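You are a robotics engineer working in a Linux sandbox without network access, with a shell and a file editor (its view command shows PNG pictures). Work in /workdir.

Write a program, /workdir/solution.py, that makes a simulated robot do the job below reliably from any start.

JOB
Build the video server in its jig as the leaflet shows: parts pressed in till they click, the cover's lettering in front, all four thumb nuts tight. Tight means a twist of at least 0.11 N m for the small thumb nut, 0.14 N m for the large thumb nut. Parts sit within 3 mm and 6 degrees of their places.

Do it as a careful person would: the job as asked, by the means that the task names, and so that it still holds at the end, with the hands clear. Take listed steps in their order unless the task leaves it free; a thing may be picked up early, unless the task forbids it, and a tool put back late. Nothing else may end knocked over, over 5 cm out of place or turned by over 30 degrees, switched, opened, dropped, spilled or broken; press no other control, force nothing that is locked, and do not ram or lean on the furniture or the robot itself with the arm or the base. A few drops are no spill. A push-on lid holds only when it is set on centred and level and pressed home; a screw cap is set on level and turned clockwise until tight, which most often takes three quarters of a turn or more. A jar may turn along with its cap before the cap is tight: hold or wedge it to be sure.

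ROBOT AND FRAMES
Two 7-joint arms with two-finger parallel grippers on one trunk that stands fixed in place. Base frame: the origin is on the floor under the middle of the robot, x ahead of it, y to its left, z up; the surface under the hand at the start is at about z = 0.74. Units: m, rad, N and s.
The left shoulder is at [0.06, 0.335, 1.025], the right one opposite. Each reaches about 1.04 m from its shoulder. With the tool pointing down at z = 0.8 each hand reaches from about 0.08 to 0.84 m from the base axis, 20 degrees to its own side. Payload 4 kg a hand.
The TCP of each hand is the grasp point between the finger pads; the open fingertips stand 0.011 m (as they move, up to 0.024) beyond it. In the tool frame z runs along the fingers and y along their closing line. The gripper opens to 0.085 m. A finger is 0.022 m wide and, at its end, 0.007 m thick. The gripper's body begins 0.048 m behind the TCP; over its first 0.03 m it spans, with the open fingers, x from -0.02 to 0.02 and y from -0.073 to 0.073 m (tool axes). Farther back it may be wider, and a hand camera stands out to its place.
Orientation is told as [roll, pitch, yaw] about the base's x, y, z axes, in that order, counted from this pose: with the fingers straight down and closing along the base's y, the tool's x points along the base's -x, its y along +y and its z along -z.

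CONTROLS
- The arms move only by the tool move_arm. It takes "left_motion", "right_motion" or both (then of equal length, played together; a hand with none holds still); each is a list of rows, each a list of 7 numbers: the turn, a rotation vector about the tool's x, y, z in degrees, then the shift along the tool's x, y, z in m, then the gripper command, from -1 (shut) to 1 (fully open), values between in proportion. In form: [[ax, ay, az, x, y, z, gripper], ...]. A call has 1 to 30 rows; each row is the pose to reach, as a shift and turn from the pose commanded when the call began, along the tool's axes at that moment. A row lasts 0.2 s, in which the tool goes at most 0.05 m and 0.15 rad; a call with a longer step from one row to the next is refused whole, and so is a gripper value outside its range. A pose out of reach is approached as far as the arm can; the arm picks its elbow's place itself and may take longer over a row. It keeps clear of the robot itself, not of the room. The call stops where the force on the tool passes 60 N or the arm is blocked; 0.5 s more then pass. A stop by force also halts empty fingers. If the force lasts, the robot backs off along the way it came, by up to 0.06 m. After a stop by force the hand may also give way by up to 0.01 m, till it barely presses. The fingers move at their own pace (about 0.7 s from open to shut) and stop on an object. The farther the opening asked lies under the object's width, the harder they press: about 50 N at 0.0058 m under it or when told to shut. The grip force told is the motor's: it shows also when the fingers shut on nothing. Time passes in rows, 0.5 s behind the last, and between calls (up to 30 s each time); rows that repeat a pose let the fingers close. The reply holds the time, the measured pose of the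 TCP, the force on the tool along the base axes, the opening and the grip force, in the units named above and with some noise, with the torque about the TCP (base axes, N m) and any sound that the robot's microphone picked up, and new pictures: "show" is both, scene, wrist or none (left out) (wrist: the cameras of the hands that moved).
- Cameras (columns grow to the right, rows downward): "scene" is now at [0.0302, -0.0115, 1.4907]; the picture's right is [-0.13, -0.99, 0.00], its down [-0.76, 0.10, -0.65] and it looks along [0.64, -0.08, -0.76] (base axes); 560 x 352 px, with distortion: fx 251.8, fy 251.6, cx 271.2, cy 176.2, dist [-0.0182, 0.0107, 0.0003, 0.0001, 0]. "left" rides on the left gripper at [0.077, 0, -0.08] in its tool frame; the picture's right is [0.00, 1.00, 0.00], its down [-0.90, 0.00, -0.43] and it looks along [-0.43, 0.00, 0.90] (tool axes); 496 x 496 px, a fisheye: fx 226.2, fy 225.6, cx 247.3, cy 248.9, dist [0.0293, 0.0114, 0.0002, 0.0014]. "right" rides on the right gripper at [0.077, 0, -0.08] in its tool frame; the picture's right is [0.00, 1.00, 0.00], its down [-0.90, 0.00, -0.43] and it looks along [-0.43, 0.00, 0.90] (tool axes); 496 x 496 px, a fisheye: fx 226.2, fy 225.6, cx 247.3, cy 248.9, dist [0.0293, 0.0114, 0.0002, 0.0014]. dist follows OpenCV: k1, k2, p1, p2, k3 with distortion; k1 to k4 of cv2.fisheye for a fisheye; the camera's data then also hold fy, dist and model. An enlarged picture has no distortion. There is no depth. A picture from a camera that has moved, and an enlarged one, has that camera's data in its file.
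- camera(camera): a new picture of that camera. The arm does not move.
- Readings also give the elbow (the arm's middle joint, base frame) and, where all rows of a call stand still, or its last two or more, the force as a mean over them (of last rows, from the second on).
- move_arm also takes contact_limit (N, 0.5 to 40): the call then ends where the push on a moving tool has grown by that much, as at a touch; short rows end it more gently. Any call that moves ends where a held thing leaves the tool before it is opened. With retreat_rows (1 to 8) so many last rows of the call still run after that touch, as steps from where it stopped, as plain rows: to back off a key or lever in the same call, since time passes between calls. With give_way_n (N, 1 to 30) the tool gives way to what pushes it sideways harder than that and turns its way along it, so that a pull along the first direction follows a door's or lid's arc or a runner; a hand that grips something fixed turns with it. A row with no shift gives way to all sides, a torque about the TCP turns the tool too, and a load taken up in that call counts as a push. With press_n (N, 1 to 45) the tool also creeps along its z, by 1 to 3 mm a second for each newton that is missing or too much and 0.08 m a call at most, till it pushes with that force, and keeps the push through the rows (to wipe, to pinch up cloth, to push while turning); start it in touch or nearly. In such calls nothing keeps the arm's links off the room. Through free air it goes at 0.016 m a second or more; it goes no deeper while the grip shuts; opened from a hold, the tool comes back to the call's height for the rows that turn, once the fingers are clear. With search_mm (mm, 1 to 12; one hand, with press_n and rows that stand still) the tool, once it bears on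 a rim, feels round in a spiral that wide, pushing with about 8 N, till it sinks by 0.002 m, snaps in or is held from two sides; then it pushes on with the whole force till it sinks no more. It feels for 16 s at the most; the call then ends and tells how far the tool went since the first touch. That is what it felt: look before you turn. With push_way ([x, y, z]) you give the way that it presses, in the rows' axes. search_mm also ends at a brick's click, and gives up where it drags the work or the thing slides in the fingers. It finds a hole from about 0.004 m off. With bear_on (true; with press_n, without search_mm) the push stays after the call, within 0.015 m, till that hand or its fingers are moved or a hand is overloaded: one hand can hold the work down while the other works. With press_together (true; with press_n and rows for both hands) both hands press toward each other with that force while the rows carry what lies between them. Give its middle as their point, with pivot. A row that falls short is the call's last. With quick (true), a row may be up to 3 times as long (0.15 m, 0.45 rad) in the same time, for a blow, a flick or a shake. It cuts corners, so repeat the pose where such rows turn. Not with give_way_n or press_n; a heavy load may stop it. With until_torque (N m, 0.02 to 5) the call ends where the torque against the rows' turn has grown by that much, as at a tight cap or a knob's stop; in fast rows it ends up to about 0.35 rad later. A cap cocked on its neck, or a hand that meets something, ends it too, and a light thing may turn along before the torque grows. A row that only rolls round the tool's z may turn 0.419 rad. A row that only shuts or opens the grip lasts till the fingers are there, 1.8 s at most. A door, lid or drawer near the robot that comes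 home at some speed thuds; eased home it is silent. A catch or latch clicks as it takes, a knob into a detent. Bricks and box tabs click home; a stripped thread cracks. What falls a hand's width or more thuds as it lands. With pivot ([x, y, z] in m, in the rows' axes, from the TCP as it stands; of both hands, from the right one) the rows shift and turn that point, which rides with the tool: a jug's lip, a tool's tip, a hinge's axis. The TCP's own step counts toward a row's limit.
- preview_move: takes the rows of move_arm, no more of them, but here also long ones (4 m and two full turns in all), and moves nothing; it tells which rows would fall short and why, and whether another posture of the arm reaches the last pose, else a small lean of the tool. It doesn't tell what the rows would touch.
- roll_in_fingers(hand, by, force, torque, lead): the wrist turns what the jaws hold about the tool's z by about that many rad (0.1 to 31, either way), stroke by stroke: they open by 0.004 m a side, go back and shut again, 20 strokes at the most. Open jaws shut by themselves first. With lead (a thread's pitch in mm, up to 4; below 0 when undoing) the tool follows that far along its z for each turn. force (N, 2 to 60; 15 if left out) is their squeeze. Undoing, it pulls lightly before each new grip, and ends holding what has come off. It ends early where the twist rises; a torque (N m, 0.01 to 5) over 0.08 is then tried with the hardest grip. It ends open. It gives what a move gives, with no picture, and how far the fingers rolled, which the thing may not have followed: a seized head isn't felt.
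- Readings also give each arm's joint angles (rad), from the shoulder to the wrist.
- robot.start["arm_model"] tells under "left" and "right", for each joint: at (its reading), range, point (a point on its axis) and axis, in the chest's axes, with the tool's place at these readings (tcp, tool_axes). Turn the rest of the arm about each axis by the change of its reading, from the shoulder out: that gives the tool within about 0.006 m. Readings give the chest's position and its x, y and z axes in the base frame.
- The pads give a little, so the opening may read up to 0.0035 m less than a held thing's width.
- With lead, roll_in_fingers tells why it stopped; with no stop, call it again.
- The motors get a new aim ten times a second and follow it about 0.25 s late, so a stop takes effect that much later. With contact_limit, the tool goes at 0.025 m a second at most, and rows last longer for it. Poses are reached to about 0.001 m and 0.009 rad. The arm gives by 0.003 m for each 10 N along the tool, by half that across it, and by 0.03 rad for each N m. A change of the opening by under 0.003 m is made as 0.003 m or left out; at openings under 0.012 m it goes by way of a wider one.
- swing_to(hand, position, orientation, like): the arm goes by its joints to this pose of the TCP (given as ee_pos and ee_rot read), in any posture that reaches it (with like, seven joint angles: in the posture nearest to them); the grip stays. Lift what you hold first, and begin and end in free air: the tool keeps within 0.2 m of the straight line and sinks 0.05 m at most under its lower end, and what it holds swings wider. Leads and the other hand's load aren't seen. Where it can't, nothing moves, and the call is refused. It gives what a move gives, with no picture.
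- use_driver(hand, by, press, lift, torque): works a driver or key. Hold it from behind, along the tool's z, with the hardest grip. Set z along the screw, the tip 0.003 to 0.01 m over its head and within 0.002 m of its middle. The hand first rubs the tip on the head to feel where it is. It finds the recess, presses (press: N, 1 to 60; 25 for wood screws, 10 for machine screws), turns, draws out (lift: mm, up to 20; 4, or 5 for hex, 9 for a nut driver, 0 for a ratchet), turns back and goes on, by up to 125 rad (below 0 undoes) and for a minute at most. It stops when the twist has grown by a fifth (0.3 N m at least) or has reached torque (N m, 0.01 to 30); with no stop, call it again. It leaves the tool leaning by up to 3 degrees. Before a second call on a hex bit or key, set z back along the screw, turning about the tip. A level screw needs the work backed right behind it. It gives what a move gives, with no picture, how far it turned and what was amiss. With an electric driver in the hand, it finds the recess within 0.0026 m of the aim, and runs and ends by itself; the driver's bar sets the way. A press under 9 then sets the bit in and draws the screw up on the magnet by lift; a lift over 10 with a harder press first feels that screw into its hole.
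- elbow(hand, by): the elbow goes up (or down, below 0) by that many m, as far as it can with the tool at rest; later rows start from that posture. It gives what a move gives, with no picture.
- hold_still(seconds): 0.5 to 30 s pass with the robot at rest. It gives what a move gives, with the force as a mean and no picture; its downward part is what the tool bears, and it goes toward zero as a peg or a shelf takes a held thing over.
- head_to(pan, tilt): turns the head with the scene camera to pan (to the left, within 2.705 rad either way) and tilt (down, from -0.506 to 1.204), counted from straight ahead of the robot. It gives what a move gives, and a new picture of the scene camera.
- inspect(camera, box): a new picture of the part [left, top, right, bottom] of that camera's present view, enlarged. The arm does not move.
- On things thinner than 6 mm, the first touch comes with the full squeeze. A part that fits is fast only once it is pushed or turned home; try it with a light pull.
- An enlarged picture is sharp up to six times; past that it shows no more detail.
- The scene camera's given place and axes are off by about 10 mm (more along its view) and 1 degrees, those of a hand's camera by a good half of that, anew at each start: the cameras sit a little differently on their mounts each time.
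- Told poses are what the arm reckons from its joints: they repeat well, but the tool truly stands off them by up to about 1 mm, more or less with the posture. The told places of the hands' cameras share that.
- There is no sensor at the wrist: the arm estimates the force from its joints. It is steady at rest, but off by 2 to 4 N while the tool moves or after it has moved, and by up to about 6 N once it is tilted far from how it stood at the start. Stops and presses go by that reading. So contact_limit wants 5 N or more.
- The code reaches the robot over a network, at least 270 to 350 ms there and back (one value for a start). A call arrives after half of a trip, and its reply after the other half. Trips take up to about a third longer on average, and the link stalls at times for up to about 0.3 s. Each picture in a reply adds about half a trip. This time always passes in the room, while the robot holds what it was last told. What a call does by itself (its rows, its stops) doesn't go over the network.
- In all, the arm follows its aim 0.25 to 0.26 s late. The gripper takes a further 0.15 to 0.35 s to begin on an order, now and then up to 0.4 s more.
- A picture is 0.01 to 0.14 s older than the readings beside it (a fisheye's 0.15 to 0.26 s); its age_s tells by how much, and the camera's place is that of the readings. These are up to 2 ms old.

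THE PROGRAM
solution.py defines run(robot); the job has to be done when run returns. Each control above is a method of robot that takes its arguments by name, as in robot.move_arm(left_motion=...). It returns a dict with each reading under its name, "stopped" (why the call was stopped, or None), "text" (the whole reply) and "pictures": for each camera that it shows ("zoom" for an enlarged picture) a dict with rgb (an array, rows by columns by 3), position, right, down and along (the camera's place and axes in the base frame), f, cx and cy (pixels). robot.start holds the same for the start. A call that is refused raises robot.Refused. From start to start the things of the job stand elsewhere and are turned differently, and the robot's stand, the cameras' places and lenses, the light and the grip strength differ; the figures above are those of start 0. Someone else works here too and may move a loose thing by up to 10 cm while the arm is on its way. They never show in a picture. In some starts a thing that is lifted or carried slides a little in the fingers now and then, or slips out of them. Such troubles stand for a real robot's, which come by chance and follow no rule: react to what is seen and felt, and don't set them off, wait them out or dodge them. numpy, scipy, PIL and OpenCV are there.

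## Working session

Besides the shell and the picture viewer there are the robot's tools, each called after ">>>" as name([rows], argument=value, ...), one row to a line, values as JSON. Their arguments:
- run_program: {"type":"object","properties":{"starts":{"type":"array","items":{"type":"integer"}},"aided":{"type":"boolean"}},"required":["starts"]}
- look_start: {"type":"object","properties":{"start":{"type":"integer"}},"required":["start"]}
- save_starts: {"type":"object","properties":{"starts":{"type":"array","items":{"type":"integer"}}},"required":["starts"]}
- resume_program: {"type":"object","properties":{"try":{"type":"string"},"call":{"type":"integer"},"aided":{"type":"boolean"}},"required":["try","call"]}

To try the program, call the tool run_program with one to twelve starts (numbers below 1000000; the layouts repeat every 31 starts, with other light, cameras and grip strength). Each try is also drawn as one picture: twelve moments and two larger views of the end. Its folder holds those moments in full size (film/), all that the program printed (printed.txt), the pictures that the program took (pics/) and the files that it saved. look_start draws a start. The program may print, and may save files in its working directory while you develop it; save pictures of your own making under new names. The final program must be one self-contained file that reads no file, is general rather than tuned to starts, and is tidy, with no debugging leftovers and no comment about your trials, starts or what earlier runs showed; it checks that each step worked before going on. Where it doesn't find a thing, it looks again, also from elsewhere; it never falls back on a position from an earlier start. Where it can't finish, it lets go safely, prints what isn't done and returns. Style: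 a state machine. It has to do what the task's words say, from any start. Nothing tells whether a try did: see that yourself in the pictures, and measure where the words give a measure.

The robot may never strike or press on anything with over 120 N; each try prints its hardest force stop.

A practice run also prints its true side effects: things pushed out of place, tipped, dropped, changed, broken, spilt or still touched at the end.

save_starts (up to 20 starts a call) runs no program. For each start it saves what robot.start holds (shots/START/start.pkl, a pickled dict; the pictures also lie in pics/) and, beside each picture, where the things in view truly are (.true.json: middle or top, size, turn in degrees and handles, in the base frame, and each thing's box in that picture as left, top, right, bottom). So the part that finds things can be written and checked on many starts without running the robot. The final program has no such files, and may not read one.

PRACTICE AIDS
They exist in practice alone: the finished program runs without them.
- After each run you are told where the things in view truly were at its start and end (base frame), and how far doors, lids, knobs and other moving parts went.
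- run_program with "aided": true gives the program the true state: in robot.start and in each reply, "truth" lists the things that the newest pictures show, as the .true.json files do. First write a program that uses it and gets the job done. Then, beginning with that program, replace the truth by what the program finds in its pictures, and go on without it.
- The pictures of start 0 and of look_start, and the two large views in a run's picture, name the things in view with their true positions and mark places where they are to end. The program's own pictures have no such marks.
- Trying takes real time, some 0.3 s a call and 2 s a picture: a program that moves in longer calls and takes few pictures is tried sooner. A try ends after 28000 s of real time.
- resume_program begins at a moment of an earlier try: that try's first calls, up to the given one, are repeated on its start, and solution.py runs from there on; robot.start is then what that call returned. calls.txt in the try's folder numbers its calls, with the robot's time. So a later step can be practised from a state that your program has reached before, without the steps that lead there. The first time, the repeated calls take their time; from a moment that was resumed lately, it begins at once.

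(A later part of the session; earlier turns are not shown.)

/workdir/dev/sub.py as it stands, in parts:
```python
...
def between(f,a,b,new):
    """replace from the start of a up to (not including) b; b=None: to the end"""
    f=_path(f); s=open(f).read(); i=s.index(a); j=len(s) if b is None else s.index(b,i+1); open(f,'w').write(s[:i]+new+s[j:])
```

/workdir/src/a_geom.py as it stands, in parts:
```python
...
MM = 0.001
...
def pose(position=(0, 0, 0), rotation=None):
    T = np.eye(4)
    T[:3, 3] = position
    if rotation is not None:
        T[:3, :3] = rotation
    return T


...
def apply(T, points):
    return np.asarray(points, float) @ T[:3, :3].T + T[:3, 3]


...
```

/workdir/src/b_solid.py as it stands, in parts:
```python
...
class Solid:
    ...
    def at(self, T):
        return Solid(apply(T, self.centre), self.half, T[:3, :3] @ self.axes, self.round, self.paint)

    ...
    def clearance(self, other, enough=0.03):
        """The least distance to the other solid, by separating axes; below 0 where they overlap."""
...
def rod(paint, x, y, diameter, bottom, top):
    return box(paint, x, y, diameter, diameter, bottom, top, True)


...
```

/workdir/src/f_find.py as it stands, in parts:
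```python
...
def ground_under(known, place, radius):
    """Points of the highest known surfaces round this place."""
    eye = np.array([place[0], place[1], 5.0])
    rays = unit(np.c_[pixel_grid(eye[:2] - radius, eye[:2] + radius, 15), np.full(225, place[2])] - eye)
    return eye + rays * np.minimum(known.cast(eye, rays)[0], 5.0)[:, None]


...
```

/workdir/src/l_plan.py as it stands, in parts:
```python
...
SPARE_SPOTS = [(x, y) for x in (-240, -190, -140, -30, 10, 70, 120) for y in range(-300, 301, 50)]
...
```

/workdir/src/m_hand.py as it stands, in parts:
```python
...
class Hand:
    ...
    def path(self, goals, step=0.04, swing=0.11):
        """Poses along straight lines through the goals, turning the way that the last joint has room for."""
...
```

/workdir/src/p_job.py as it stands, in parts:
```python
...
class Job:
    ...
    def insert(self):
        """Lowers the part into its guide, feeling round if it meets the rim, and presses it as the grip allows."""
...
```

View /workdir/v/m051.png

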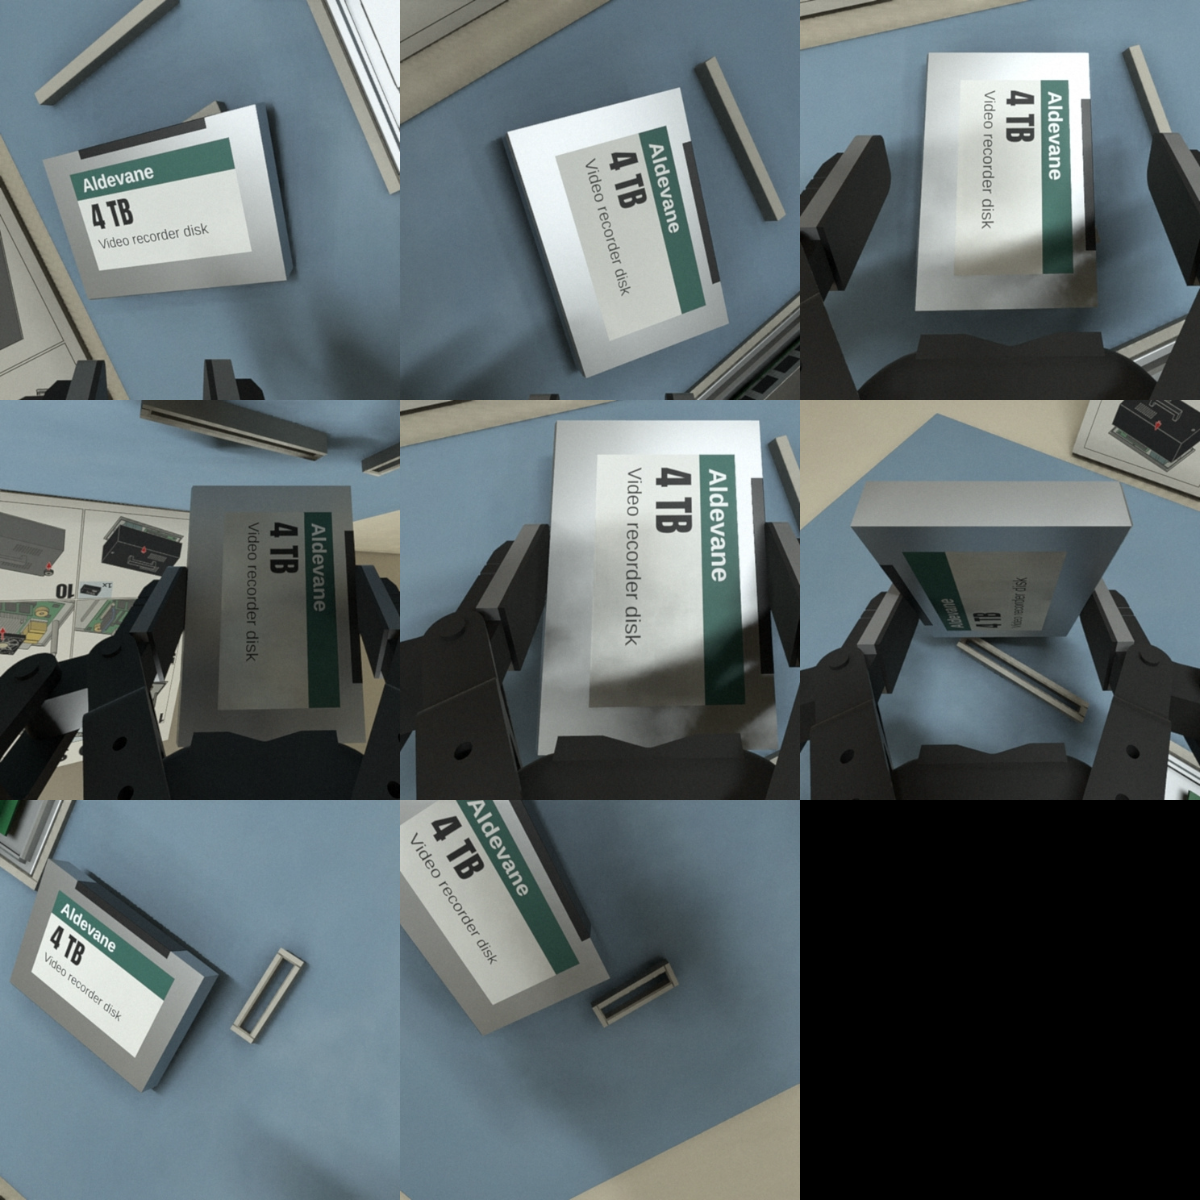

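```bash
cd /workdir && cat src/l_plan.py; sed -n 1,129p src/b_solid.py
```

```text
# ---------------------------------------------------------------- choosing grasps

PAD_HALF_WIDTH = 11 * MM
SKEWS = np.array([0, 0.07, -0.07, 0.14, -0.14])
SPARE_SPOTS = [(x, y) for x in (-240, -190, -140, -30, 10, 70, 120) for y in range(-300, 301, 50)]


class Grasps:
    """The ways to hold one kind of part: poses of the tool in the part's frame, with their widths and costs.

    Each can be picked with the tool a little askew, at a higher cost: the part then turns into the shutting pads.
    A card held edgewise can swing in the fingers, so that it is better carried that way than pressed in."""

    def __init__(self, kind):
        turned = kind.alike(np.eye(4))[:max(1, kind.turns // 2)]
        found = [(T @ tool @ side, width, bite, cost, block.half.min() < 0.9 * MM) for axis, block in kind.grips
                 for tool, width, bite, cost in self._on(kind, axis, block.centre[0], block.half[0])
                 for T in (turned if axis < 2 else turned[:1]) for side in (spin(0), spin(math.pi))]
        self.tools, self.widths, bites, costs, self.edgewise = (np.array(column) for column in zip(*found))
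        tips = np.array([pose(UP * tip_depth(width)) for width in self.widths])
        self.picks = np.array([self.tools @ tips @ spin(skew, ON_X) @ inverse(tips) for skew in SKEWS])
        skews = np.abs(SKEWS)[:, None]
        bites = np.maximum(bites - skews * self.widths / 2, 0.1 * MM)
        self.costs = costs + 3 * MM / bites + 20 * skews

    @staticmethod
    def _on(kind, axis, centre, half):
        """The cost grows as the patch under the pads gets smaller, or farther from their middle or the part's."""
        closing, width = np.eye(3)[axis], 2 * half[axis]
        others = [k for k in range(3) if k != axis]
        face = np.zeros((900, 3))
        face[:, others] = pixel_grid(-half[others], half[others], 30)
        jaws = gripper(width + 6 * MM)
        for angle in np.radians(np.arange(0, 360, 7.5)):
            z = turn(closing * angle) @ np.eye(3)[others[1]]
            x = np.cross(closing, z)
            along, across = face @ z, face @ x
            step = max(4 * MM, across.max() / 5)
            count = np.clip(round(across.max() / step), 2, 4)
            for slide in np.arange(-count, count + 1) * step:
                under = np.abs(across - slide) < PAD_HALF_WIDTH
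                for bite in np.array([2.3, 3.5, 5, 7, 9, 13, 20]) * MM:
                    depth = along[under].min() + bite
                    patch = face[under & (along < depth)]
                    tool = pose(centre + slide * x + (depth - tip_depth(width)) * z, np.c_[x, closing, z])
                    spread, aside = np.linalg.norm(patch.std(0)) + 1e-6, (patch.mean(0) @ x - slide) / PAD_HALF_WIDTH
                    lever = np.linalg.norm((centre + patch.mean(0) - kind.middle)[:2])
                    if bite < np.ptp(along) + 4 * MM and jaws.at(tool).clearance(kind.solid, 2 * MM) > MM:
                        yield tool, width, bite, 2 * MM / spread + aside ** 2 + lever / 0.04


class Move:
    """One part's way from where it lies to a target, in one hand. The pick is the tool's pose in the part's frame."""

    def __init__(self, hand, pick, in_hand, width, target):
        self.hand, self.pick, self.in_hand, self.width, self.target = hand, pick, in_hand, width, target
        self.share, self.setbacks = 0.0, 0


class Target:
    """A pose for a part, in the server or set aside, and from how high above it the part comes straight down."""

    def __init__(self, T, rise, aside=False, cost=0.0, coaxial=False, in_holder=False):
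        self.pose, self.rise, self.aside, self.cost = T, rise, aside, cost
        self.coaxial, self.in_holder = coaxial, in_holder


def strain(hand, tools, rise, easy_tilt):
    """The cost of reaching each of these poses and the one above it."""
    tilt = np.arccos(np.clip(-tools[:, 2, 2], -1, 1))
    cost = np.full(len(tools), np.inf)
    usable = tilt < 1.35 * easy_tilt
    above = tools[usable].copy()
    above[:, 2, 3] += rise
    margin = np.minimum(hand.kinematics.margin(tools[usable]), hand.kinematics.margin(above))
    cost[usable] = np.where(margin > 0, 0.5 * (1 - margin) ** 2 + (tilt[usable] / easy_tilt) ** 2, np.inf)
    return cost


def hidden_share(eye, points, scene):
    return (scene.cast(eye, unit(points - eye))[0] < np.linalg.norm(points - eye, axis=1) - 0.015).mean()


def flips(T):
    """How many quarter turns a part at this pose is from standing upright."""
    return round(math.acos(np.clip(T[2, 2], -1, 1)) / (math.pi / 2))


def places_aside(kind, source, kit, scene):
    """Three lists of targets on free ground near by: nearer to upright, on another side, and lying as before."""
    spots = []
    for x, y in SPARE_SPOTS:
        place = apply(kit, np.array([x, y, 0]) * MM)
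        ground = ground_under(scene, place, kind.radius + 15 * MM)[:, 2]
        if np.ptp(ground) < MM and abs(ground[0] - place[2]) < 10 * MM:
            spots.append((np.linalg.norm(place - source[:3, 3]), np.r_[place[:2], ground[0]]))
    lists = [], [], []
    for up in np.r_[kind.rests, -kind.rests[kind.rests[:, 2] == 0]]:
        lies = [laid(kind, up, yaw) for yaw in np.arange(12) * math.pi / 6]
        gain = flips(source) - flips(lies[0])
        wobbly = kind.holder is not None and up[2] == 1
        targets = [Target(pose(place) @ T, 25 * MM, True, distance + 5 * wobbly)
                   for distance, place in sorted(spots, key=lambda spot: spot[0])[:3] for T in lies]
        if wobbly:
            targets += [Target(T, 25 * MM, True, in_holder=True) for T in kind.alike(kit @ kind.holder)
                        if kind.solid.at(shifted(T, MM * UP)).clearance(scene) > 0]
        if gain >= 0:
            lists[0 if gain else 1 + int(up @ source[2, :3] > 0.7)].extend(targets)
    return lists


def free_turn(hand, nut, kind, scene):
    """A long clockwise stroke on a nut at this pose, with a deep bite if there is room: first pose and angle."""
    width, step = 2 * kind.grips[0][1].half[0, 1], 0.05
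    jaws = gripper(width) + gripper(width + 7 * MM)
    for bite in (7.5 * MM, 3.9 * MM):
        above = pose(nut[:3, 3] + UP * (kind.size[2] - bite + tip_depth(width)), TOOL_DOWN)
        tools = np.array([above @ spin(angle) for angle in np.arange(0, 4 * math.pi, step)])
        (length, last), run = (0, 0), 0
        for index, margin in enumerate(hand.kinematics.margin(tools)):
            run = run + 1 if margin > 0.3 and jaws.at(tools[index]).clearance(scene, 3 * MM) > 0.3 * MM else 0
            length, last = max((length, last), (run, index))
        angle = min(4.9, (length - 5) * step)
        if angle > 1.5:
            break
    return tools[last] @ spin(-((length - 1) * step + angle) / 2), angle


def thumb_pose(hand, part, scene):
    """Where the shut fingertips bear on the middle of a part, their seam across its length; or None."""
    middle = part.centre()
    top = np.r_[middle[:2], ground_under(part.solid(), middle, 2 * MM)[:, 2].max() + tip_depth(0)]
    length = part.pose[:3, part.kind.size[:2].argmax()]
    tools = np.array([pose(top, tool_rotation(yaw)) for yaw in np.arange(24) * math.pi / 12])
    rooms = np.array([gripper(0.0).at(shifted(tool, -4 * MM * UP)).clearance(scene, 8 * MM) for tool in tools])
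    costs = (strain(hand, tools, 0.02, 1.0) + np.abs(tools[:, :3, 0] @ length) + 3 * MM / np.maximum(rooms, 1e-6)
             + 0.05 * np.abs(hand.kinematics.joints(tools)[2][:, 1] - hand.reading('joint angles')[6]))
    return tools[costs.argmin()] if costs.min() < 5 else None


def tightness(tool, width, play, most_lift, scene):
    """The cost of little room round the jaws. The fingertips may graze the ground, or let a part go just over it."""
    jaws = gripper(width) + gripper(width + 2 * play)
    for lift in np.arange(0, most_lift + MM, 2 * MM):
        room = jaws.at(shifted(tool, lift * UP)).clearance(scene, 8 * MM)
        if room > 1.2 * MM:
            return 1.2 * MM / room + 0.8 * math.sqrt(lift / (2 * MM))
        if room + most_lift - lift < 1.2 * MM:
            break
    return np.inf


def plan_move(hands, grasps, source, targets, scene, limit, failures=()):
    """The cheapest Move under the limit that is in reach and clear of the scene at both ends, or None.

    It costs more to pick in a way that has failed before."""
    options, picks, picking = [], source @ grasps.picks, {}
    for hand in hands:
        picking[hand] = grasps.costs + [strain(hand, skewed, 12 * MM, 0.8) for skewed in picks]
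        for failed_hand, failed_pick in failures:
            picking[hand] += (failed_hand is hand) * ((picks[0, :, :3, :3] * failed_pick[:3, :3]).sum((1, 2)) > 2.7)
        usable = np.nonzero(picking[hand].min(0) < limit)[0]
        tools, easiest = grasps.tools[usable], picking[hand][:, usable].min(0)
        for target in targets:
            placing = strain(hand, target.pose @ tools, target.rise, 0.95 if target.aside else 0.45)
            placing += grasps.edgewise[usable] * (1 if target.aside else 7.5)
            placing += target.cost + 0.03 * gap(source, target.pose)[1]
            if target.coaxial:
                placing[(tools[:, 2, 2] > -0.9999) | (np.abs(tools[:, :2, 3]).max(1) > 0.1 * MM)] = np.inf
            options += [(*entry, hand, target) for entry in zip(easiest + placing, placing, usable) if entry[0] < limit]

    @functools.lru_cache(None)
    def best_pick(hand, index):
        """The whole cost of picking with this grasp, and the skew at which it is least."""
        best = np.inf, 0
        for skew, cost in enumerate(picking[hand][:, index]):
            if cost < min(limit, best[0]):
                cost += tightness(picks[skew, index], grasps.widths[index], 4 * MM, 2 * MM, scene)
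                best = min(best, (cost, skew))
        if best[0] == np.inf:
            return best
        eye = apply(picks[best[1], index], hand.mount[:3, 3]) + 0.025 * UP
        return best[0] + 0.6 * hidden_share(eye, source[None, :3, 3] + 0.01 * UP, scene), best[1]

    best, least = None, limit
    for bound, placing, index, hand, target in sorted(options, key=lambda option: option[0]):
        if bound + 0.3 >= least:
            break
        tool, width, (cost, skew) = grasps.tools[index], grasps.widths[index], best_pick(hand, index)
        if cost + placing < least:
            cost += placing + tightness(target.pose @ tool, width, 3 * MM, 6 * MM * target.aside, scene)
            if cost < least:
                best, least = Move(hand, grasps.picks[skew, index], inverse(tool), width, target), cost
    note('cost', least)
    return best

# ---------------------------------------------------------------- solids

class Solid:
    """Boxes and upright cylinders, each with its own axes and a paint."""

    FIELDS = ('centre', 'half', 'axes', 'round', 'paint')

    def __init__(self, centre, half, axes, round, paint):
        self.centre, self.half, self.axes, self.round, self.paint = centre, half, axes, round, paint

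    def __add__(self, other):
        return join([self, other])

    def __getitem__(self, chosen):
        return Solid(*(getattr(self, field)[chosen] for field in self.FIELDS))

    def __len__(self):
        return len(self.centre)

    def at(self, T):
        return Solid(apply(T, self.centre), self.half, T[:3, :3] @ self.axes, self.round, self.paint)

    def corners(self):
        signs = np.array([[x, y, z] for x in (-1, 1) for y in (-1, 1) for z in (-1, 1)])
        return (self.centre[:, None] + (signs * self.half[:, None]) @ self.axes.transpose(0, 2, 1)).reshape(-1, 3)

    def extent(self, normals):
        """How far each piece reaches from its centre along each of its own row of normals."""
        reach = np.abs(normals @ self.axes) * self.half[:, None]
        flat = np.where(self.round[:, None], np.hypot(reach[..., 0], reach[..., 1]), reach[..., 0] + reach[..., 1])
        return flat + reach[..., 2]

    def clearance(self, other, enough=0.03):
        """The least distance to the other solid, by separating axes; below 0 where they overlap."""
        mine, theirs = (np.einsum('mij,mj->mi', np.abs(s.axes), s.half) for s in (self, other))
        close = np.abs(self.centre[:, None] - other.centre) < mine[:, None] + theirs + enough
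        first, second = np.nonzero(close.all(2))
        if not len(first):
            return enough
        a, b = self[first], other[second]
        apart = (b.centre - a.centre)[:, None]
        axes_a, axes_b = a.axes.transpose(0, 2, 1), b.axes.transpose(0, 2, 1)
        crossed = np.cross(axes_a[:, :, None], axes_b[:, None]).reshape(-1, 9, 3)
        normals = unit(np.concatenate([axes_a, axes_b, crossed, apart, apart * [1, 1, 0]], 1) + 1e-7)
        spaces = np.abs((normals * apart).sum(2)) - a.extent(normals) - b.extent(normals)
        return min(enough, spaces.max(1).min())

    def cast(self, origin, rays):
        """For each ray the distance to the first piece, that piece (-1 for none) and its normal."""
        depth, piece, normal = np.full(len(rays), np.inf), np.full(len(rays), -1), np.zeros((len(rays), 3))
        toward = self.centre - origin
        miss = np.square(toward).sum(1) - np.square(rays @ toward.T)
        ray, hit = np.nonzero(miss < np.square(self.half).sum(1))
        start = np.einsum('mi,mij->mj', -toward, self.axes)[hit]
        way = np.einsum('ni,nij->nj', rays[ray], self.axes[hit]) + 1e-12
        half, is_round = self.half[hit], self.round[hit]
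        enter, leave = (-np.sign(way) * half - start) / way, (np.sign(way) * half - start) / way
        a, b = np.square(way[:, :2]).sum(1), (way[:, :2] * start[:, :2]).sum(1)
        room = b ** 2 - a * (np.square(start[:, :2]).sum(1) - half[:, 0] ** 2)
        root = np.sqrt(np.maximum(room, 0))
        enter[is_round, :2] = ((-b - root) / a)[is_round, None]
        leave[is_round, :2] = ((-b + root) / a)[is_round, None]
        first = enter.max(1)
        met = np.nonzero((first < leave.min(1)) & (first > 0))[0]
        met = met[np.argsort(-first[met])]
        face = enter[met].argmax(1)
        local = -np.sign(way[met]) * np.eye(3)[face]
        curved = is_round[met] & (face < 2)
        local[curved] = unit((start[met] + first[met, None] * way[met]) * [1, 1, 0])[curved]
        depth[ray[met]], piece[ray[met]] = first[met], hit[met]
        normal[ray[met]] = np.einsum('nij,nj->ni', self.axes[hit[met]], local)
        return depth, piece, normal

    def edges(self, eye, spacing):
        """Points along the edges and outlines, with their directions and their pieces."""
        points, ways, owners = [], [], []
        for index, (centre, half, axes) in enumerate(zip(self.centre, self.half, self.axes)):
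            local, lines = (eye - centre) @ axes, []
            facing = np.abs(local) > half
            if self.round[index]:
                angles = np.linspace(0, 2 * math.pi, max(12, int(6.3 * half[0] / spacing)), endpoint=False)
                ring = np.stack([np.cos(angles), np.sin(angles), 0 * angles], 1)
                for end in (1, -1) if half[2] > 0.2 * MM else (np.sign(local[2]),):
                    lines.append((ring * half + end * half * UP, np.cross(UP, ring)))
                away = max(math.hypot(local[0], local[1]), half[0])
                for angle in math.atan2(local[1], local[0]) + np.array([-1, 1]) * math.acos(half[0] / away):
                    lines.append(_line(half * [math.cos(angle), math.sin(angle), 0], 2, half[2], spacing))
            else:
                for along, (a, b) in enumerate(((1, 2), (0, 2), (0, 1))):
                    for side_a, side_b in ((1, 1), (1, -1), (-1, 1), (-1, -1)):
                        faces = [k for k, side in ((a, side_a), (b, side_b)) if facing[k] and local[k] * side > 0]
                        if any(half[a + b - k] > 0.2 * MM for k in faces):
                            middle = np.zeros(3)
                            middle[[a, b]] = side_a * half[a], side_b * half[b]
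                            lines.append(_line(middle, along, half[along], spacing))
            for where, way in lines:
                points.append(centre + where @ axes.T)
                ways.append(way @ axes.T)
                owners.append(np.full(len(where), index))
        return np.concatenate(points), np.concatenate(ways), np.concatenate(owners)


def _line(middle, along, half, spacing):
    count = int(2 * half / spacing + 0.4)
    way = np.tile(np.eye(3)[along], (count, 1))
    return middle + way * ((np.arange(count) + 0.5) / max(count, 1) * 2 - 1)[:, None] * half, way


def join(solids):
    solids = list(solids)
    return Solid(*(np.concatenate([getattr(s, field) for s in solids]) for field in Solid.FIELDS))


def box(paint, x, y, size_x, size_y, bottom, top, is_round=False):
    """All measures of the models are in mm."""
    return Solid(np.array([[x, y, (bottom + top) / 2]]) * MM, np.array([[size_x, size_y, top - bottom]]) * MM / 2,
                 np.eye(3)[None], np.array([is_round]), np.array([paint], dtype='U8'))


def rod(paint, x, y, diameter, bottom, top):
    return box(paint, x, y, diameter, diameter, bottom, top, True)


def frame(paint, x, y, size_x, size_y, wall, bottom, top):
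    """Four walls round an opening of this size."""
    return join([box(paint, x + s * (size_x + wall) / 2, y, wall, size_y + 2 * wall, bottom, top) for s in (-1, 1)]
                + [box(paint, x, y + s * (size_y + wall) / 2, size_x, wall, bottom, top) for s in (-1, 1)])
```

```bash
cd /workdir && grep -n -A12 'def ground_under\|def laid' src/*.py; grep -n 'ground_under' src/*.py; cat dev/sub.py; sed -n 1,60p dev/mcdrop.py; cat dev/mc.py | head -50
```

```text
src/f_find.py:234:def ground_under(known, place, radius):
src/f_find.py-235-    """Points of the highest known surfaces round this place."""
src/f_find.py-236-    eye = np.array([place[0], place[1], 5.0])
src/f_find.py-237-    rays = unit(np.c_[pixel_grid(eye[:2] - radius, eye[:2] + radius, 15), np.full(225, place[2])] - eye)
src/f_find.py-238-    return eye + rays * np.minimum(known.cast(eye, rays)[0], 5.0)[:, None]
src/f_find.py-239-
src/f_find.py-240-
src/f_find.py-241-def supports(known, kind, place):
src/f_find.py-242-    """Frames on which a part may lie at this place: level ones, and a sloping one where the ground has a step."""
src/f_find.py-243-    level = np.r_[place[:2], ground_under(known, place, 0.3 * kind.size[:2].min())[:, 2].max()]
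src/f_find.py-244-    ground = ground_under(known, place, 0.7 * kind.radius) - level
src/f_find.py-245-    ground = ground[np.abs(ground[:, 2]) < 15 * MM]
src/f_find.py-246-    if len(ground) < 20 or np.ptp(ground[:, 2]) < 2 * MM:
--
src/f_find.py:255:def laid(kind, up, yaw):
src/f_find.py-256-    """The pose of a part that lies on the origin with one of its own directions up."""
src/f_find.py-257-    rotation = turn(UP * yaw) @ turn(swing_between(up, UP))
src/f_find.py-258-    middle, lowest = rotation @ kind.middle, (kind.solid.corners() @ rotation[2]).min()
src/f_find.py-259-    return pose(-np.array([middle[0], middle[1], lowest]), rotation)
src/f_find.py-260-
src/f_find.py-261-
src/f_find.py-262-def seeds(evidences, kind, count, by_edges):
src/f_find.py-263-    """Places where the pictures show the most of the part's colours, or of edges, that nothing known explains."""
src/f_find.py-264-    peaks = []
src/f_find.py-265-    for evidence in evidences:
src/f_find.py-266-        view, eye = evidence.view, evidence.view.pose[:3, 3]
src/f_find.py-267-        reach = evidence.known.cast(eye, view.pose[None, :3, 2])[0][0]
src/f_find.py:234:def ground_under(known, place, radius):
src/f_find.py:243:    level = np.r_[place[:2], ground_under(known, place, 0.3 * kind.size[:2].min())[:, 2].max()]
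src/f_find.py:244:    ground = ground_under(known, place, 0.7 * kind.radius) - level
src/l_plan.py:96:        ground = ground_under(scene, place, kind.radius + 15 * MM)[:, 2]
src/l_plan.py:134:    top = np.r_[middle[:2], ground_under(part.solid(), middle, 2 * MM)[:, 2].max() + tip_depth(0)]
def _path(f):
    return '/workdir/'+(f if '/' in f else f'src/{f}.py')
def sub(f,a,b,n=1):
    f=_path(f); s=open(f).read(); assert a in s,(f,a); open(f,'w').write(s.replace(a,b) if n==0 else s.replace(a,b,n))
def between(f,a,b,new):
    """replace from the start of a up to (not including) b; b=None: to the end"""
    f=_path(f); s=open(f).read(); i=s.index(a); j=len(s) if b is None else s.index(b,i+1); open(f,'w').write(s[:i]+new+s[j:])
"""mcdrop.py count seed: plan feasibility for dropped parts"""
import sys
argv=sys.argv; sys.argv=sys.argv[:1]
exec(open('/workdir/dev/mc.py').read())
def dropped(seed):
    J,sh=layout(seed); rng=np.random.default_rng(seed+7)
    idx=[0,1,2,3,4,5,6,7,8,9,10,12,13][seed%13]
    for p in J.parts[:idx]: p.seated=True; p.pose=J.kit@p.seat
    p=J.part=J.parts[idx]; scene=J.scene(p); a,b=p.centre(),apply(J.kit@p.seat,p.kind.middle)
    for _ in range(500):
        place=a+(b-a)*rng.uniform(0.1,1)+rng.normal(0,0.035,3); place[2]=J.kit[2,3]
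        ups=np.r_[p.kind.rests,-p.kind.rests[p.kind.rests[:,2]==0]]
        heights=np.array([np.abs(u)@p.kind.size for u in ups]); w=(heights.min()/heights)**3
        T=pose(place)@laid(p.kind,ups[rng.choice(len(ups),p=w/w.sum())],rng.uniform(0,6.28))
        for dz in np.arange(-8,16,0.5):
            U=shifted(T,dz*MM*UP)
            if p.kind.solid.at(shifted(U,0.1*MM*UP)).clearance(scene)>0: break
        else: continue
        g=ground_under(scene,apply(U,p.kind.middle),0.25*p.kind.size.min()+0.002)[:,2].max()
        if p.kind.solid.at(U).corners()[:,2].min()-g>4*MM: continue
        if rng.random()<0.5:
            an=rng.uniform(0,6.28); d=np.array([np.cos(an),np.sin(an),0])*MM
            for k in range(40):
                if p.kind.solid.at(shifted(U,d+0.1*MM*UP)).clearance(scene)<=0: break
                U=shifted(U,d)
        p.pose=U; return J
def attempt(J):
    for stops,limit in ((0,6),(0,12),(1,12),(2,12),(3,12)):
        m=J.first_move(J.part.pose,stops,limit)
        if m: return f'ok {stops} c{m.cost:.1f}'
    return 'NONE'
def one(seed):
    J=dropped(seed); p=J.part; t0=time.process_time(); r=attempt(J)
    near=sorted([(p.solid().clearance(q.solid(),0.2),i) for i,q in enumerate(J.parts) if q is not p and not q.seated])
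    txt=f'{seed} {p.kind.name} {r} at {np.round(apply(inverse(J.kit),p.solid().corners().mean(0))*1000)} up {np.round(p.pose[2,:3])} server {p.solid().clearance(J.server().at(J.kit),0.2)*1000:.0f}'
    if r=='NONE':
        txt+=' near '+str([(J.parts[i].kind.name,round(c*1000)) for c,i in near[:2]])
        for c,i in near: J.parts[i].pose=None
        txt+=' without loose: '+attempt(J)
    return txt+f' t {time.process_time()-t0:.0f}'
if __name__=='__main__' and len(argv)>2:
  with mp.Pool(2) as P:
    for r in P.imap_unordered(one,range(int(argv[2]),int(argv[2])+int(argv[1]))): print(r,flush=True)
"""mc.py word count seed: plan feasibility on random layouts"""
exec(open('/workdir/dev/lib.py').read())
import multiprocessing as mp
D=pickle.load(open('/workdir/runs/037_start15/dev.pkl','rb')); key=[k for k in D['states'] if k[1]=='choose'][0]
G=functools.lru_cache(None)(Grasps); COSTS={}
_pm=plan_move
def plan_move(*a,**k):
    m=_pm(*a,**k)
    if m: m.cost=LAST[0]
    return m
LAST=[0]
def note(w,*a):
    if w=='cost': LAST[0]=a[0]
REG={'main board':((0.69,0.77),(-0.08,0.0),UPRIGHT),'heat sink':((0.68,0.79),(-0.21,-0.11),UPRIGHT),'cooling fan':((0.54,0.83),(-0.46,-0.33),UPRIGHT),
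 'network card':((0.54,0.73),(0.16,0.33),ON_Y),'power block':((0.54,0.73),(0.16,0.33),ON_Y)}
def layout(seed,moved=None):
    rng=np.random.default_rng(seed); J=jobat(D,pickle.loads(pickle.dumps(D['states'][key]))); J.grasps=G
    J.kit=pose(J.kit[:3,3],Rotation.from_matrix(J.kit[:3,:3]).as_matrix())
    for p in J.parts:
        if p.kind.name in REG: p.pose=None
    def put(p,sampler,up,room):
        for _ in range(300):
            x,y=sampler(); base=J.kit[2,3]
            T=pose([x,y,base+(0.010 if p.kind is BOARD else 0)])@laid(p.kind,np.array(up,float),rng.uniform(0,6.283))
            loose=join([q.solid() for q in J.parts if q.pose is not None and q is not p]+[CHASSIS.solid.at(J.kit),LEAFLET.at(J.kit)])
            if p.kind.solid.at(T).clearance(loose)>room and (p.kind is BOARD or p.kind.solid.at(shifted(T,0.3*MM*UP)).clearance(FIXTURES.at(J.kit))>0): p.pose=T; return True
    for p in J.parts:
        if p.kind.name in REG:
            xr,yr,up=REG[p.kind.name]
            if not put(p,lambda:(rng.uniform(*xr),rng.uniform(*yr)),up,ROOM): return layout(seed+100000)
        elif p.twist:
            c=p.centre(); put(p,lambda:c[:2]+rng.uniform(-0.025,0.025,2),UPRIGHT,ROOM)
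    sh=rng.choice([0,0,0,-0.05,0.05]) if SHIFT else 0
    J.kit=shifted(J.kit,[0,sh,0])
    for p in J.parts: p.pose=shifted(p.pose,[0,sh,0])
    return J,sh
ROOM=float(os.environ.get('ROOM',0.015)); SHIFT=int(os.environ.get('SHIFT',1))
def one(seed):
    J,sh=layout(seed); out=[]
    for p in J.parts:
        J.part=p
        if any(w in p.kind.name for w in sys.argv[1].split(',')):
            t0=time.process_time(); res='NONE'
            for stops,limit in USUAL_TIERS+DARING_TIERS:
                m=J.first_move(p.pose,stops,limit)
                if m: res=f'stops {stops} lim {limit} cost {m.cost:.1f} skew {np.degrees(gap(m.pick,inverse(m.in_hand))[1]):.0f}'; break
            near=min([(p.solid().clearance(q.solid()),q.kind.name) for q in J.parts if q is not p and not q.seated]+[(1,"")])
            out.append((p.kind.name,res,f'seed {seed} sh {sh} at {p.centre()[:2]-[0,sh]} near {near[1]} {near[0]*1000:.0f} t {time.process_time()-t0:.0f}'))
        p.seated=True; p.pose=J.kit@p.seat
    return out
```

```bash
cd /workdir && export OMP_NUM_THREADS=1 OPENBLAS_NUM_THREADS=1 && python - <<'E'
import sys; sys.path.insert(0,'dev')
from sub import *
between('l_plan',"    spots = []\n    for x, y in SPARE_SPOTS","    lists = [], [], []",
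'''    spots, reach = [], kind.radius + 15 * MM
    column = rod('plain', 0, 0, 2 * reach / MM, 2, 30)
    for x, y in SPARE_SPOTS:
        place = apply(kit, np.array([x, y, 0]) * MM)
        ground = ground_under(scene, place, reach)[:, 2]
        level = np.r_[place[:2], ground[0]]
        if np.ptp(ground) < MM and abs(ground[0] - place[2]) < 10 * MM and column.at(pose(level)).clearance(scene) > 0:
            spots.append((np.linalg.norm(place - source[:3, 3]), level))
''')
E
(time timeout 500 python dev/mcdrop.py 78 0 > dev/drop2.txt) 2>&1 | grep real; awk '{for(i=1;i<=NF;i++) if($i=="ok"||$i=="NONE"){print $i, ($i=="ok"?$(i+1):""); break}}' dev/drop2.txt | sort | uniq -c; grep NONE dev/drop2.txt | cut -c1-220
```

```text
real	8m20.012s
      5 NONE 
     20 ok 0
     25 ok 1
     11 ok 2
      1 ok 3
5 memory module NONE at [ 60. 152.  12.] up [1. 0. 0.] server 22 near [('server cover', 5), ('heat sink', 200)] without loose: ok 1 c5.7 t 15
2 small thumb nut NONE at [-17.  71.  17.] up [ 0.  0. -1.] server 0 near [('memory module', 94), ('server cover', 122)] without loose: ok 3 c5.4 t 166
11 large thumb nut NONE at [ 72. -53.   8.] up [ 0.  0. -1.] server -0 near [('large thumb nut', 116)] without loose: NONE t 145
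42 power block NONE at [ 68. 266.  17.] up [ 0. -1.  0.] server 137 near [('server cover', 16), ('memory module', 38)] without loose: ok 0 c4.7 t 16
43 network card NONE at [ 61. 263.  12.] up [0. 1. 0.] server 129 near [('server cover', 17), ('memory module', 32)] without loose: ok 1 c4.0 t 15
```

```bash
cd /workdir && export OMP_NUM_THREADS=1 OPENBLAS_NUM_THREADS=1 && pkill -f mcdrop; sort -n dev/drop1.txt | awk '$1<62' | grep NONE | cut -c1-150; cp -r src dev/src_052 && python dev/final.py && cp solution.py dev/solution_052.py && python -c "import solution" && grep -n '#' solution.py | grep -v '# ---' | cut -c1-160 | head -30; sed -n 1,40p solution.py
```

```text
2 small thumb nut NONE at [-17.  71.  17.] up [ 0.  0. -1.] server 0 near [('memory module', 94), ('server cover', 122)] without loose: ok 3 c5.4 t 19
5 memory module NONE at [ 60. 152.  12.] up [1. 0. 0.] server 22 near [('server cover', 5), ('heat sink', 200)] without loose: ok 1 c5.7 t 17
11 large thumb nut NONE at [ 72. -53.   8.] up [ 0.  0. -1.] server -0 near [('large thumb nut', 116)] without loose: NONE t 159
42 power block NONE at [ 68. 266.  17.] up [ 0. -1.  0.] server 137 near [('server cover', 16), ('memory module', 38)] without loose: ok 0 c4.7 t 18
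43 network card NONE at [ 61. 263.  12.] up [0. 1. 0.] server 129 near [('server cover', 17), ('memory module', 32)] without loose: ok 1 c4.0 t 16
2093 lines
558:# For each paint, ranges of tone: mean and spread of log brightness, of red against blue, and of green.
749:# How far a thing may be from where it is expected: spreads of its shifts and of its turns.
1509:# The order in which ways to the seat are sought: how often the part is set down, and the most that a move may cost.
1595:    # what is known
1645:    # getting about and looking
1775:    # states
"""Builds the video server in its jig, in the order of the leaflet.

Every part is a small solid model. The hand cameras are first tuned on the chassis. They then find each part by its
colours, and measure it by fitting the model's edges to enlarged pictures. Grasps are chosen by reach and clearance;
a part that lies the wrong way up is set down and taken anew on its way. A state machine takes each part through
locate, grip, align, insert, press or screw, and check, and measures afresh wherever a check fails.
"""
import functools
import math

import cv2
import numpy as np
from scipy.optimize import least_squares
from scipy.spatial.transform import Rotation

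MM = 0.001
UP = np.array([0.0, 0.0, 1.0])
TOOL_DOWN = np.diag([-1.0, 1.0, -1.0])


# ---------------------------------------------------------------- poses

def unit(v):
    v = np.asarray(v, float)
    return v / (np.linalg.norm(v, axis=-1, keepdims=True) + 1e-20)


def turn(vector):
    return Rotation.from_rotvec(vector).as_matrix()


def turn_of(matrix):
    return Rotation.from_matrix(matrix[:3, :3]).as_rotvec()


def pose(position=(0, 0, 0), rotation=None):
    T = np.eye(4)
    T[:3, 3] = position
    if rotation is not None:
        T[:3, :3] = rotation
```

>>> run_program(starts=[20,21,22,23,24])

```text
start 20: the program ran to its end; ended at 2084 s after 774 calls; force stops 0; side effects: none; picture: runs/052_start20/film.png
truly, at the start (base frame, m): main board middle [0.739, -0.066, 0.766], turned 89.0 degrees; server cover middle [0.74, 0.165, 0.804], turned -90.0 degrees; small thumb nut middle [0.584, 0.092, 0.753], turned -162.0 degrees; small thumb nut middle [0.58, 0.13, 0.753], turned -90.0 degrees; heat sink middle [0.68, -0.167, 0.76], turned 172.0 degrees; memory module middle [0.635, 0.11, 0.763], turned -90.0 degrees; network card middle [0.583, 0.264, 0.753], turned 23.0 degrees; power block middle [0.695, 0.311, 0.754], turned 90.0 degrees; cooling fan middle [0.751, -0.442, 0.752], turned 5.0 degrees; disk cage middle [0.754, -0.229, 0.763], turned 178.0 degrees; small disk middle [0.735, -0.33, 0.783], turned -90.0 degrees; small disk middle [0.735, -0.39, 0.783], turned -90.0 degrees; large thumb nut middle [0.6, -0.225, 0.754], turned -90.0 degrees; large thumb nut middle [0.6, -0.275, 0.754], turned -90.0 degrees; server chassis middle [0.58, -0.07, 0.797], turned -90.0 degrees; server kit board middle [0.655, -0.07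, 0.749], turned -90.0 degrees
truly, at the end (base frame, m): main board middle [0.58, -0.035, 0.766], turned -90.0 degrees; server cover middle [0.581, -0.07, 0.808], turned -90.0 degrees; small thumb nut middle [0.549, 0.0, 0.765], turned 161.0 degrees; small thumb nut middle [0.612, -0.076, 0.765], turned -132.0 degrees; heat sink middle [0.576, -0.035, 0.774], turned -90.0 degrees; memory module middle [0.538, -0.049, 0.775], turned -90.0 degrees; network card middle [0.571, -0.078, 0.78], turned 90.0 degrees; power block middle [0.588, 0.005, 0.773], turned 89.0 degrees; disk cage middle [0.58, -0.132, 0.767], turned 90.0 degrees; small disk middle [0.58, -0.117, 0.791], turned -90.0 degrees; small disk middle [0.58, -0.147, 0.791], turned -91.0 degrees; large thumb nut middle [0.581, 0.03, 0.843], turned 122.0 degrees; large thumb nut middle [0.58, -0.17, 0.843], turned -118.0 degrees
Trouble: the power block has moved
Trouble: the power block is not where it was
Trouble: the memory module does not go into its place
Trouble: the large thumb nut left the fingers
Trouble: the hand did not get through: stopped in row 5 (right hand): the held thing left the tool; the commanded pose is now the measured one
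The server is built.

start 21: the program ran to its end; ended at 1778 s after 633 calls; force stops 0; side effects: none; picture: runs/052_start21/film.png
truly, at the start (base frame, m): main board middle [0.73, -0.04, 0.766], turned -90.0 degrees; server cover middle [0.74, 0.165, 0.804], turned -90.0 degrees; small thumb nut middle [0.589, 0.099, 0.753], turned 96.0 degrees; small thumb nut middle [0.58, 0.13, 0.753], turned -90.0 degrees; heat sink middle [0.741, -0.144, 0.76], turned 171.0 degrees; memory module middle [0.635, 0.11, 0.763], turned -90.0 degrees; network card middle [0.588, 0.165, 0.753], turned 77.0 degrees; power block middle [0.581, 0.271, 0.758], turned 175.0 degrees; cooling fan middle [0.726, -0.449, 0.751], turned 81.0 degrees; disk cage middle [0.73, -0.25, 0.763], turned -90.0 degrees; small disk middle [0.735, -0.33, 0.783], turned -90.0 degrees; small disk middle [0.735, -0.39, 0.783], turned -90.0 degrees; large thumb nut middle [0.616, -0.235, 0.754], turned -42.0 degrees; large thumb nut middle [0.6, -0.275, 0.754], turned -90.0 degrees; server chassis middle [0.58, -0.07, 0.797], turned -90.0 degrees; server kit board middle [0.655, -0.07, 0.749], turned -90.0 degrees
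truly, at the end (base frame, m): main board middle [0.579, -0.035, 0.766], turned -90.0 degrees; server cover middle [0.579, -0.069, 0.808], turned -90.0 degrees; small thumb nut middle [0.548, 0.001, 0.765], turned 75.0 degrees; small thumb nut middle [0.612, -0.076, 0.765], turned -121.0 degrees; memory module middle [0.537, -0.049, 0.775], turned -90.0 degrees; network card middle [0.571, -0.078, 0.78], turned 90.0 degrees; power block middle [0.587, 0.006, 0.773], turned 90.0 degrees; cooling fan middle [0.575, -0.035, 0.787], turned 90.0 degrees; disk cage middle [0.58, -0.132, 0.767], turned -90.0 degrees; small disk middle [0.58, -0.117, 0.791], turned -90.0 degrees; small disk middle [0.58, -0.147, 0.791], turned -90.0 degrees; large thumb nut middle [0.58, -0.17, 0.843], turned -74.0 degrees; large thumb nut middle [0.58, 0.03, 0.843], turned -118.0 degrees
The server is built.

start 22: the program ran to its end; ended at 1620 s after 580 calls; force stops 0; side effects: none; picture: runs/052_start22/film.png
truly, at the start (base frame, m): main board middle [0.728, -0.052, 0.766], turned 20.0 degrees; server cover middle [0.74, 0.165, 0.804], turned -90.0 degrees; small thumb nut middle [0.58, 0.08, 0.753], turned -90.0 degrees; small thumb nut middle [0.58, 0.13, 0.753], turned -90.0 degrees; heat sink middle [0.715, -0.16, 0.76], turned -90.0 degrees; memory module middle [0.635, 0.11, 0.763], turned -90.0 degrees; network card middle [0.623, 0.19, 0.768], turned -90.0 degrees; power block middle [0.612, 0.254, 0.758], turned -33.0 degrees; cooling fan middle [0.633, -0.403, 0.753], turned 32.0 degrees; disk cage middle [0.73, -0.25, 0.763], turned -90.0 degrees; small disk middle [0.735, -0.33, 0.783], turned -90.0 degrees; small disk middle [0.735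, -0.39, 0.783], turned -90.0 degrees; large thumb nut middle [0.6, -0.225, 0.754], turned -90.0 degrees; large thumb nut middle [0.6, -0.275, 0.754], turned -90.0 degrees; server chassis middle [0.58, -0.07, 0.797], turned -90.0 degrees; server kit board middle [0.655, -0.07, 0.749], turned -90.0 degrees
truly, at the end (base frame, m): main board middle [0.579, -0.036, 0.766], turned -90.0 degrees; server cover middle [0.58, -0.071, 0.808], turned -90.0 degrees; small thumb nut middle [0.612, -0.076, 0.765], turned -132.0 degrees; small thumb nut middle [0.548, 0.0, 0.765], turned -135.0 degrees; heat sink middle [0.575, -0.036, 0.774], turned -90.0 degrees; memory module middle [0.537, -0.05, 0.775], turned -90.0 degrees; network card middle [0.571, -0.079, 0.78], turned -90.0 degrees; power block middle [0.587, 0.005, 0.773], turned 90.0 degrees; cooling fan middle [0.575, -0.036, 0.787], turned 90.0 degrees; disk cage middle [0.58, -0.132, 0.767], turned -90.0 degrees; small disk middle [0.58, -0.117, 0.791], turned -90.0 degrees; small disk middle [0.58, -0.147, 0.791], turned -90.0 degrees; large thumb nut middle [0.58, 0.03, 0.843], turned -108.0 degrees; large thumb nut middle [0.579, -0.17, 0.843], turned -113.0 degrees
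The server is built.

start 23: the program ran to its end; ended at 2284 s after 813 calls; force stops 0; side effects: none; picture: runs/052_start23/film.png
truly, at the start (base frame, m): main board middle [0.73, -0.14, 0.766], turned -90.0 degrees; server cover middle [0.74, 0.065, 0.804], turned -90.0 degrees; small thumb nut middle [0.58, -0.02, 0.753], turned -90.0 degrees; small thumb nut middle [0.566, 0.03, 0.753], turned 58.0 degrees; heat sink middle [0.696, -0.271, 0.76], turned 138.0 degrees; memory module middle [0.635, 0.01, 0.763], turned -90.0 degrees; network card middle [0.595, 0.122, 0.753], turned 82.0 degrees; power block middle [0.626, 0.185, 0.758], turned -24.0 degrees; cooling fan middle [0.602, -0.438, 0.753], turned 1.0 degrees; disk cage middle [0.73, -0.35, 0.763], turned -90.0 degrees; small disk middle [0.735, -0.43, 0.783], turned -90.0 degrees; small disk middle [0.735, -0.49, 0.783], turned -90.0 degrees; large thumb nut middle [0.6, -0.325, 0.754], turned -90.0 degrees; large thumb nut middle [0.6, -0.375, 0.754], turned -90.0 degrees; server chassis middle [0.58, -0.17, 0.797], turned -90.0 degrees; server kit board middle [0.655, -0.17, 0.749], turned -90.0 degrees
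truly, at the end (base frame, m): main board middle [0.579, -0.135, 0.766], turned -90.0 degrees; server cover middle [0.58, -0.17, 0.808], turned -90.0 degrees; small thumb nut middle [0.612, -0.176, 0.765], turned -148.0 degrees; small thumb nut middle [0.548, -0.099, 0.765], turned 34.0 degrees; heat sink middle [0.575, -0.135, 0.774], turned 90.0 degrees; memory module middle [0.537, -0.149, 0.775], turned -90.0 degrees; network card middle [0.571, -0.178, 0.78], turned 90.0 degrees; power block middle [0.587, -0.094, 0.773], turned 90.0 degrees; cooling fan middle [0.575, -0.135, 0.787], turned 0.0 degrees; disk cage middle [0.579, -0.231, 0.767], turned 90.0 degrees; small disk middle [0.58, -0.216, 0.791], turned -90.0 degrees; small disk middle [0.579, -0.246, 0.791], turned -90.0 degrees; large thumb nut middle [0.58, -0.069, 0.843], turned -126.0 degrees; large thumb nut middle [0.579, -0.269, 0.843], turned -112.0 degrees; server chassis middle [0.58, -0.169, 0.797], turned -90.0 degrees; teal t-shirt middle [0.671, 0.514, 0.786], its own corners (two of the hem, then the upper outer ends) [[0.714, 0.612, 0.742], [0.695, 0.58, 0.741], [0.631, 0.61, 0.771], [0.646, 0.61, 0.744]], the middle of its top edge [0.65, 0.455, 0.819], 12% lying open
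Trouble: it found no way there; nothing moved
Trouble: it found no way there; nothing moved
Trouble: it found no way there; nothing moved
Trouble: it found no way there; nothing moved
Trouble: it found no way there; nothing moved
Trouble: it found no way there; nothing moved
Trouble: the hand did not get through: stopped in row 9 (right hand): the held thing left the tool; the commanded pose is now the measured one
Trouble: the hand did not get through: stopped in row 12 (right hand): the held thing left the tool; the commanded pose is now the measured one
The server is built.

start 24: the program ran to its end; ended at 1667 s after 593 calls; force stops 0; side effects: none; picture: runs/052_start24/film.png
truly, at the start (base frame, m): main board middle [0.73, -0.04, 0.766], turned -90.0 degrees; server cover middle [0.74, 0.165, 0.804], turned -90.0 degrees; small thumb nut middle [0.571, 0.1, 0.753], turned 164.0 degrees; small thumb nut middle [0.58, 0.13, 0.753], turned -90.0 degrees; heat sink middle [0.714, -0.186, 0.76], turned -169.0 degrees; memory module middle [0.635, 0.11, 0.763], turned -90.0 degrees; network card middle [0.646, 0.243, 0.753], turned 58.0 degrees; power block middle [0.579, 0.245, 0.758], turned -71.0 degrees; cooling fan middle [0.597, -0.347, 0.753], turned -116.0 degrees; disk cage middle [0.706, -0.273, 0.763], turned -83.0 degrees; small disk middle [0.735, -0.33, 0.783], turned -90.0 degrees; small disk middle [0.735, -0.39, 0.783], turned -90.0 degrees; large thumb nut middle [0.6, -0.225, 0.754], turned -90.0 degrees; large thumb nut middle [0.6, -0.275, 0.754], turned -90.0 degrees; server chassis middle [0.58, -0.07, 0.797], turned -90.0 degrees; server kit board middle [0.655, -0.07, 0.749], turned -90.0 degrees
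truly, at the end (base frame, m): main board middle [0.579, -0.036, 0.766], turned -90.0 degrees; server cover middle [0.58, -0.071, 0.808], turned -90.0 degrees; small thumb nut middle [0.548, 0.0, 0.765], turned 132.0 degrees; small thumb nut middle [0.612, -0.076, 0.765], turned -130.0 degrees; heat sink middle [0.575, -0.036, 0.774], turned -90.0 degrees; memory module middle [0.537, -0.05, 0.775], turned -90.0 degrees; network card middle [0.571, -0.079, 0.78], turned 90.0 degrees; power block middle [0.587, 0.005, 0.773], turned 90.0 degrees; cooling fan middle [0.575, -0.036, 0.787], turned -90.0 degrees; disk cage middle [0.58, -0.132, 0.767], turned -90.0 degrees; small disk middle [0.58, -0.117, 0.791], turned -90.0 degrees; small disk middle [0.58, -0.147, 0.791], turned -90.0 degrees; large thumb nut middle [0.58, 0.03, 0.843], turned -101.0 degrees; large thumb nut middle [0.58, -0.17, 0.843], turned -100.0 degrees
The server is built.
```

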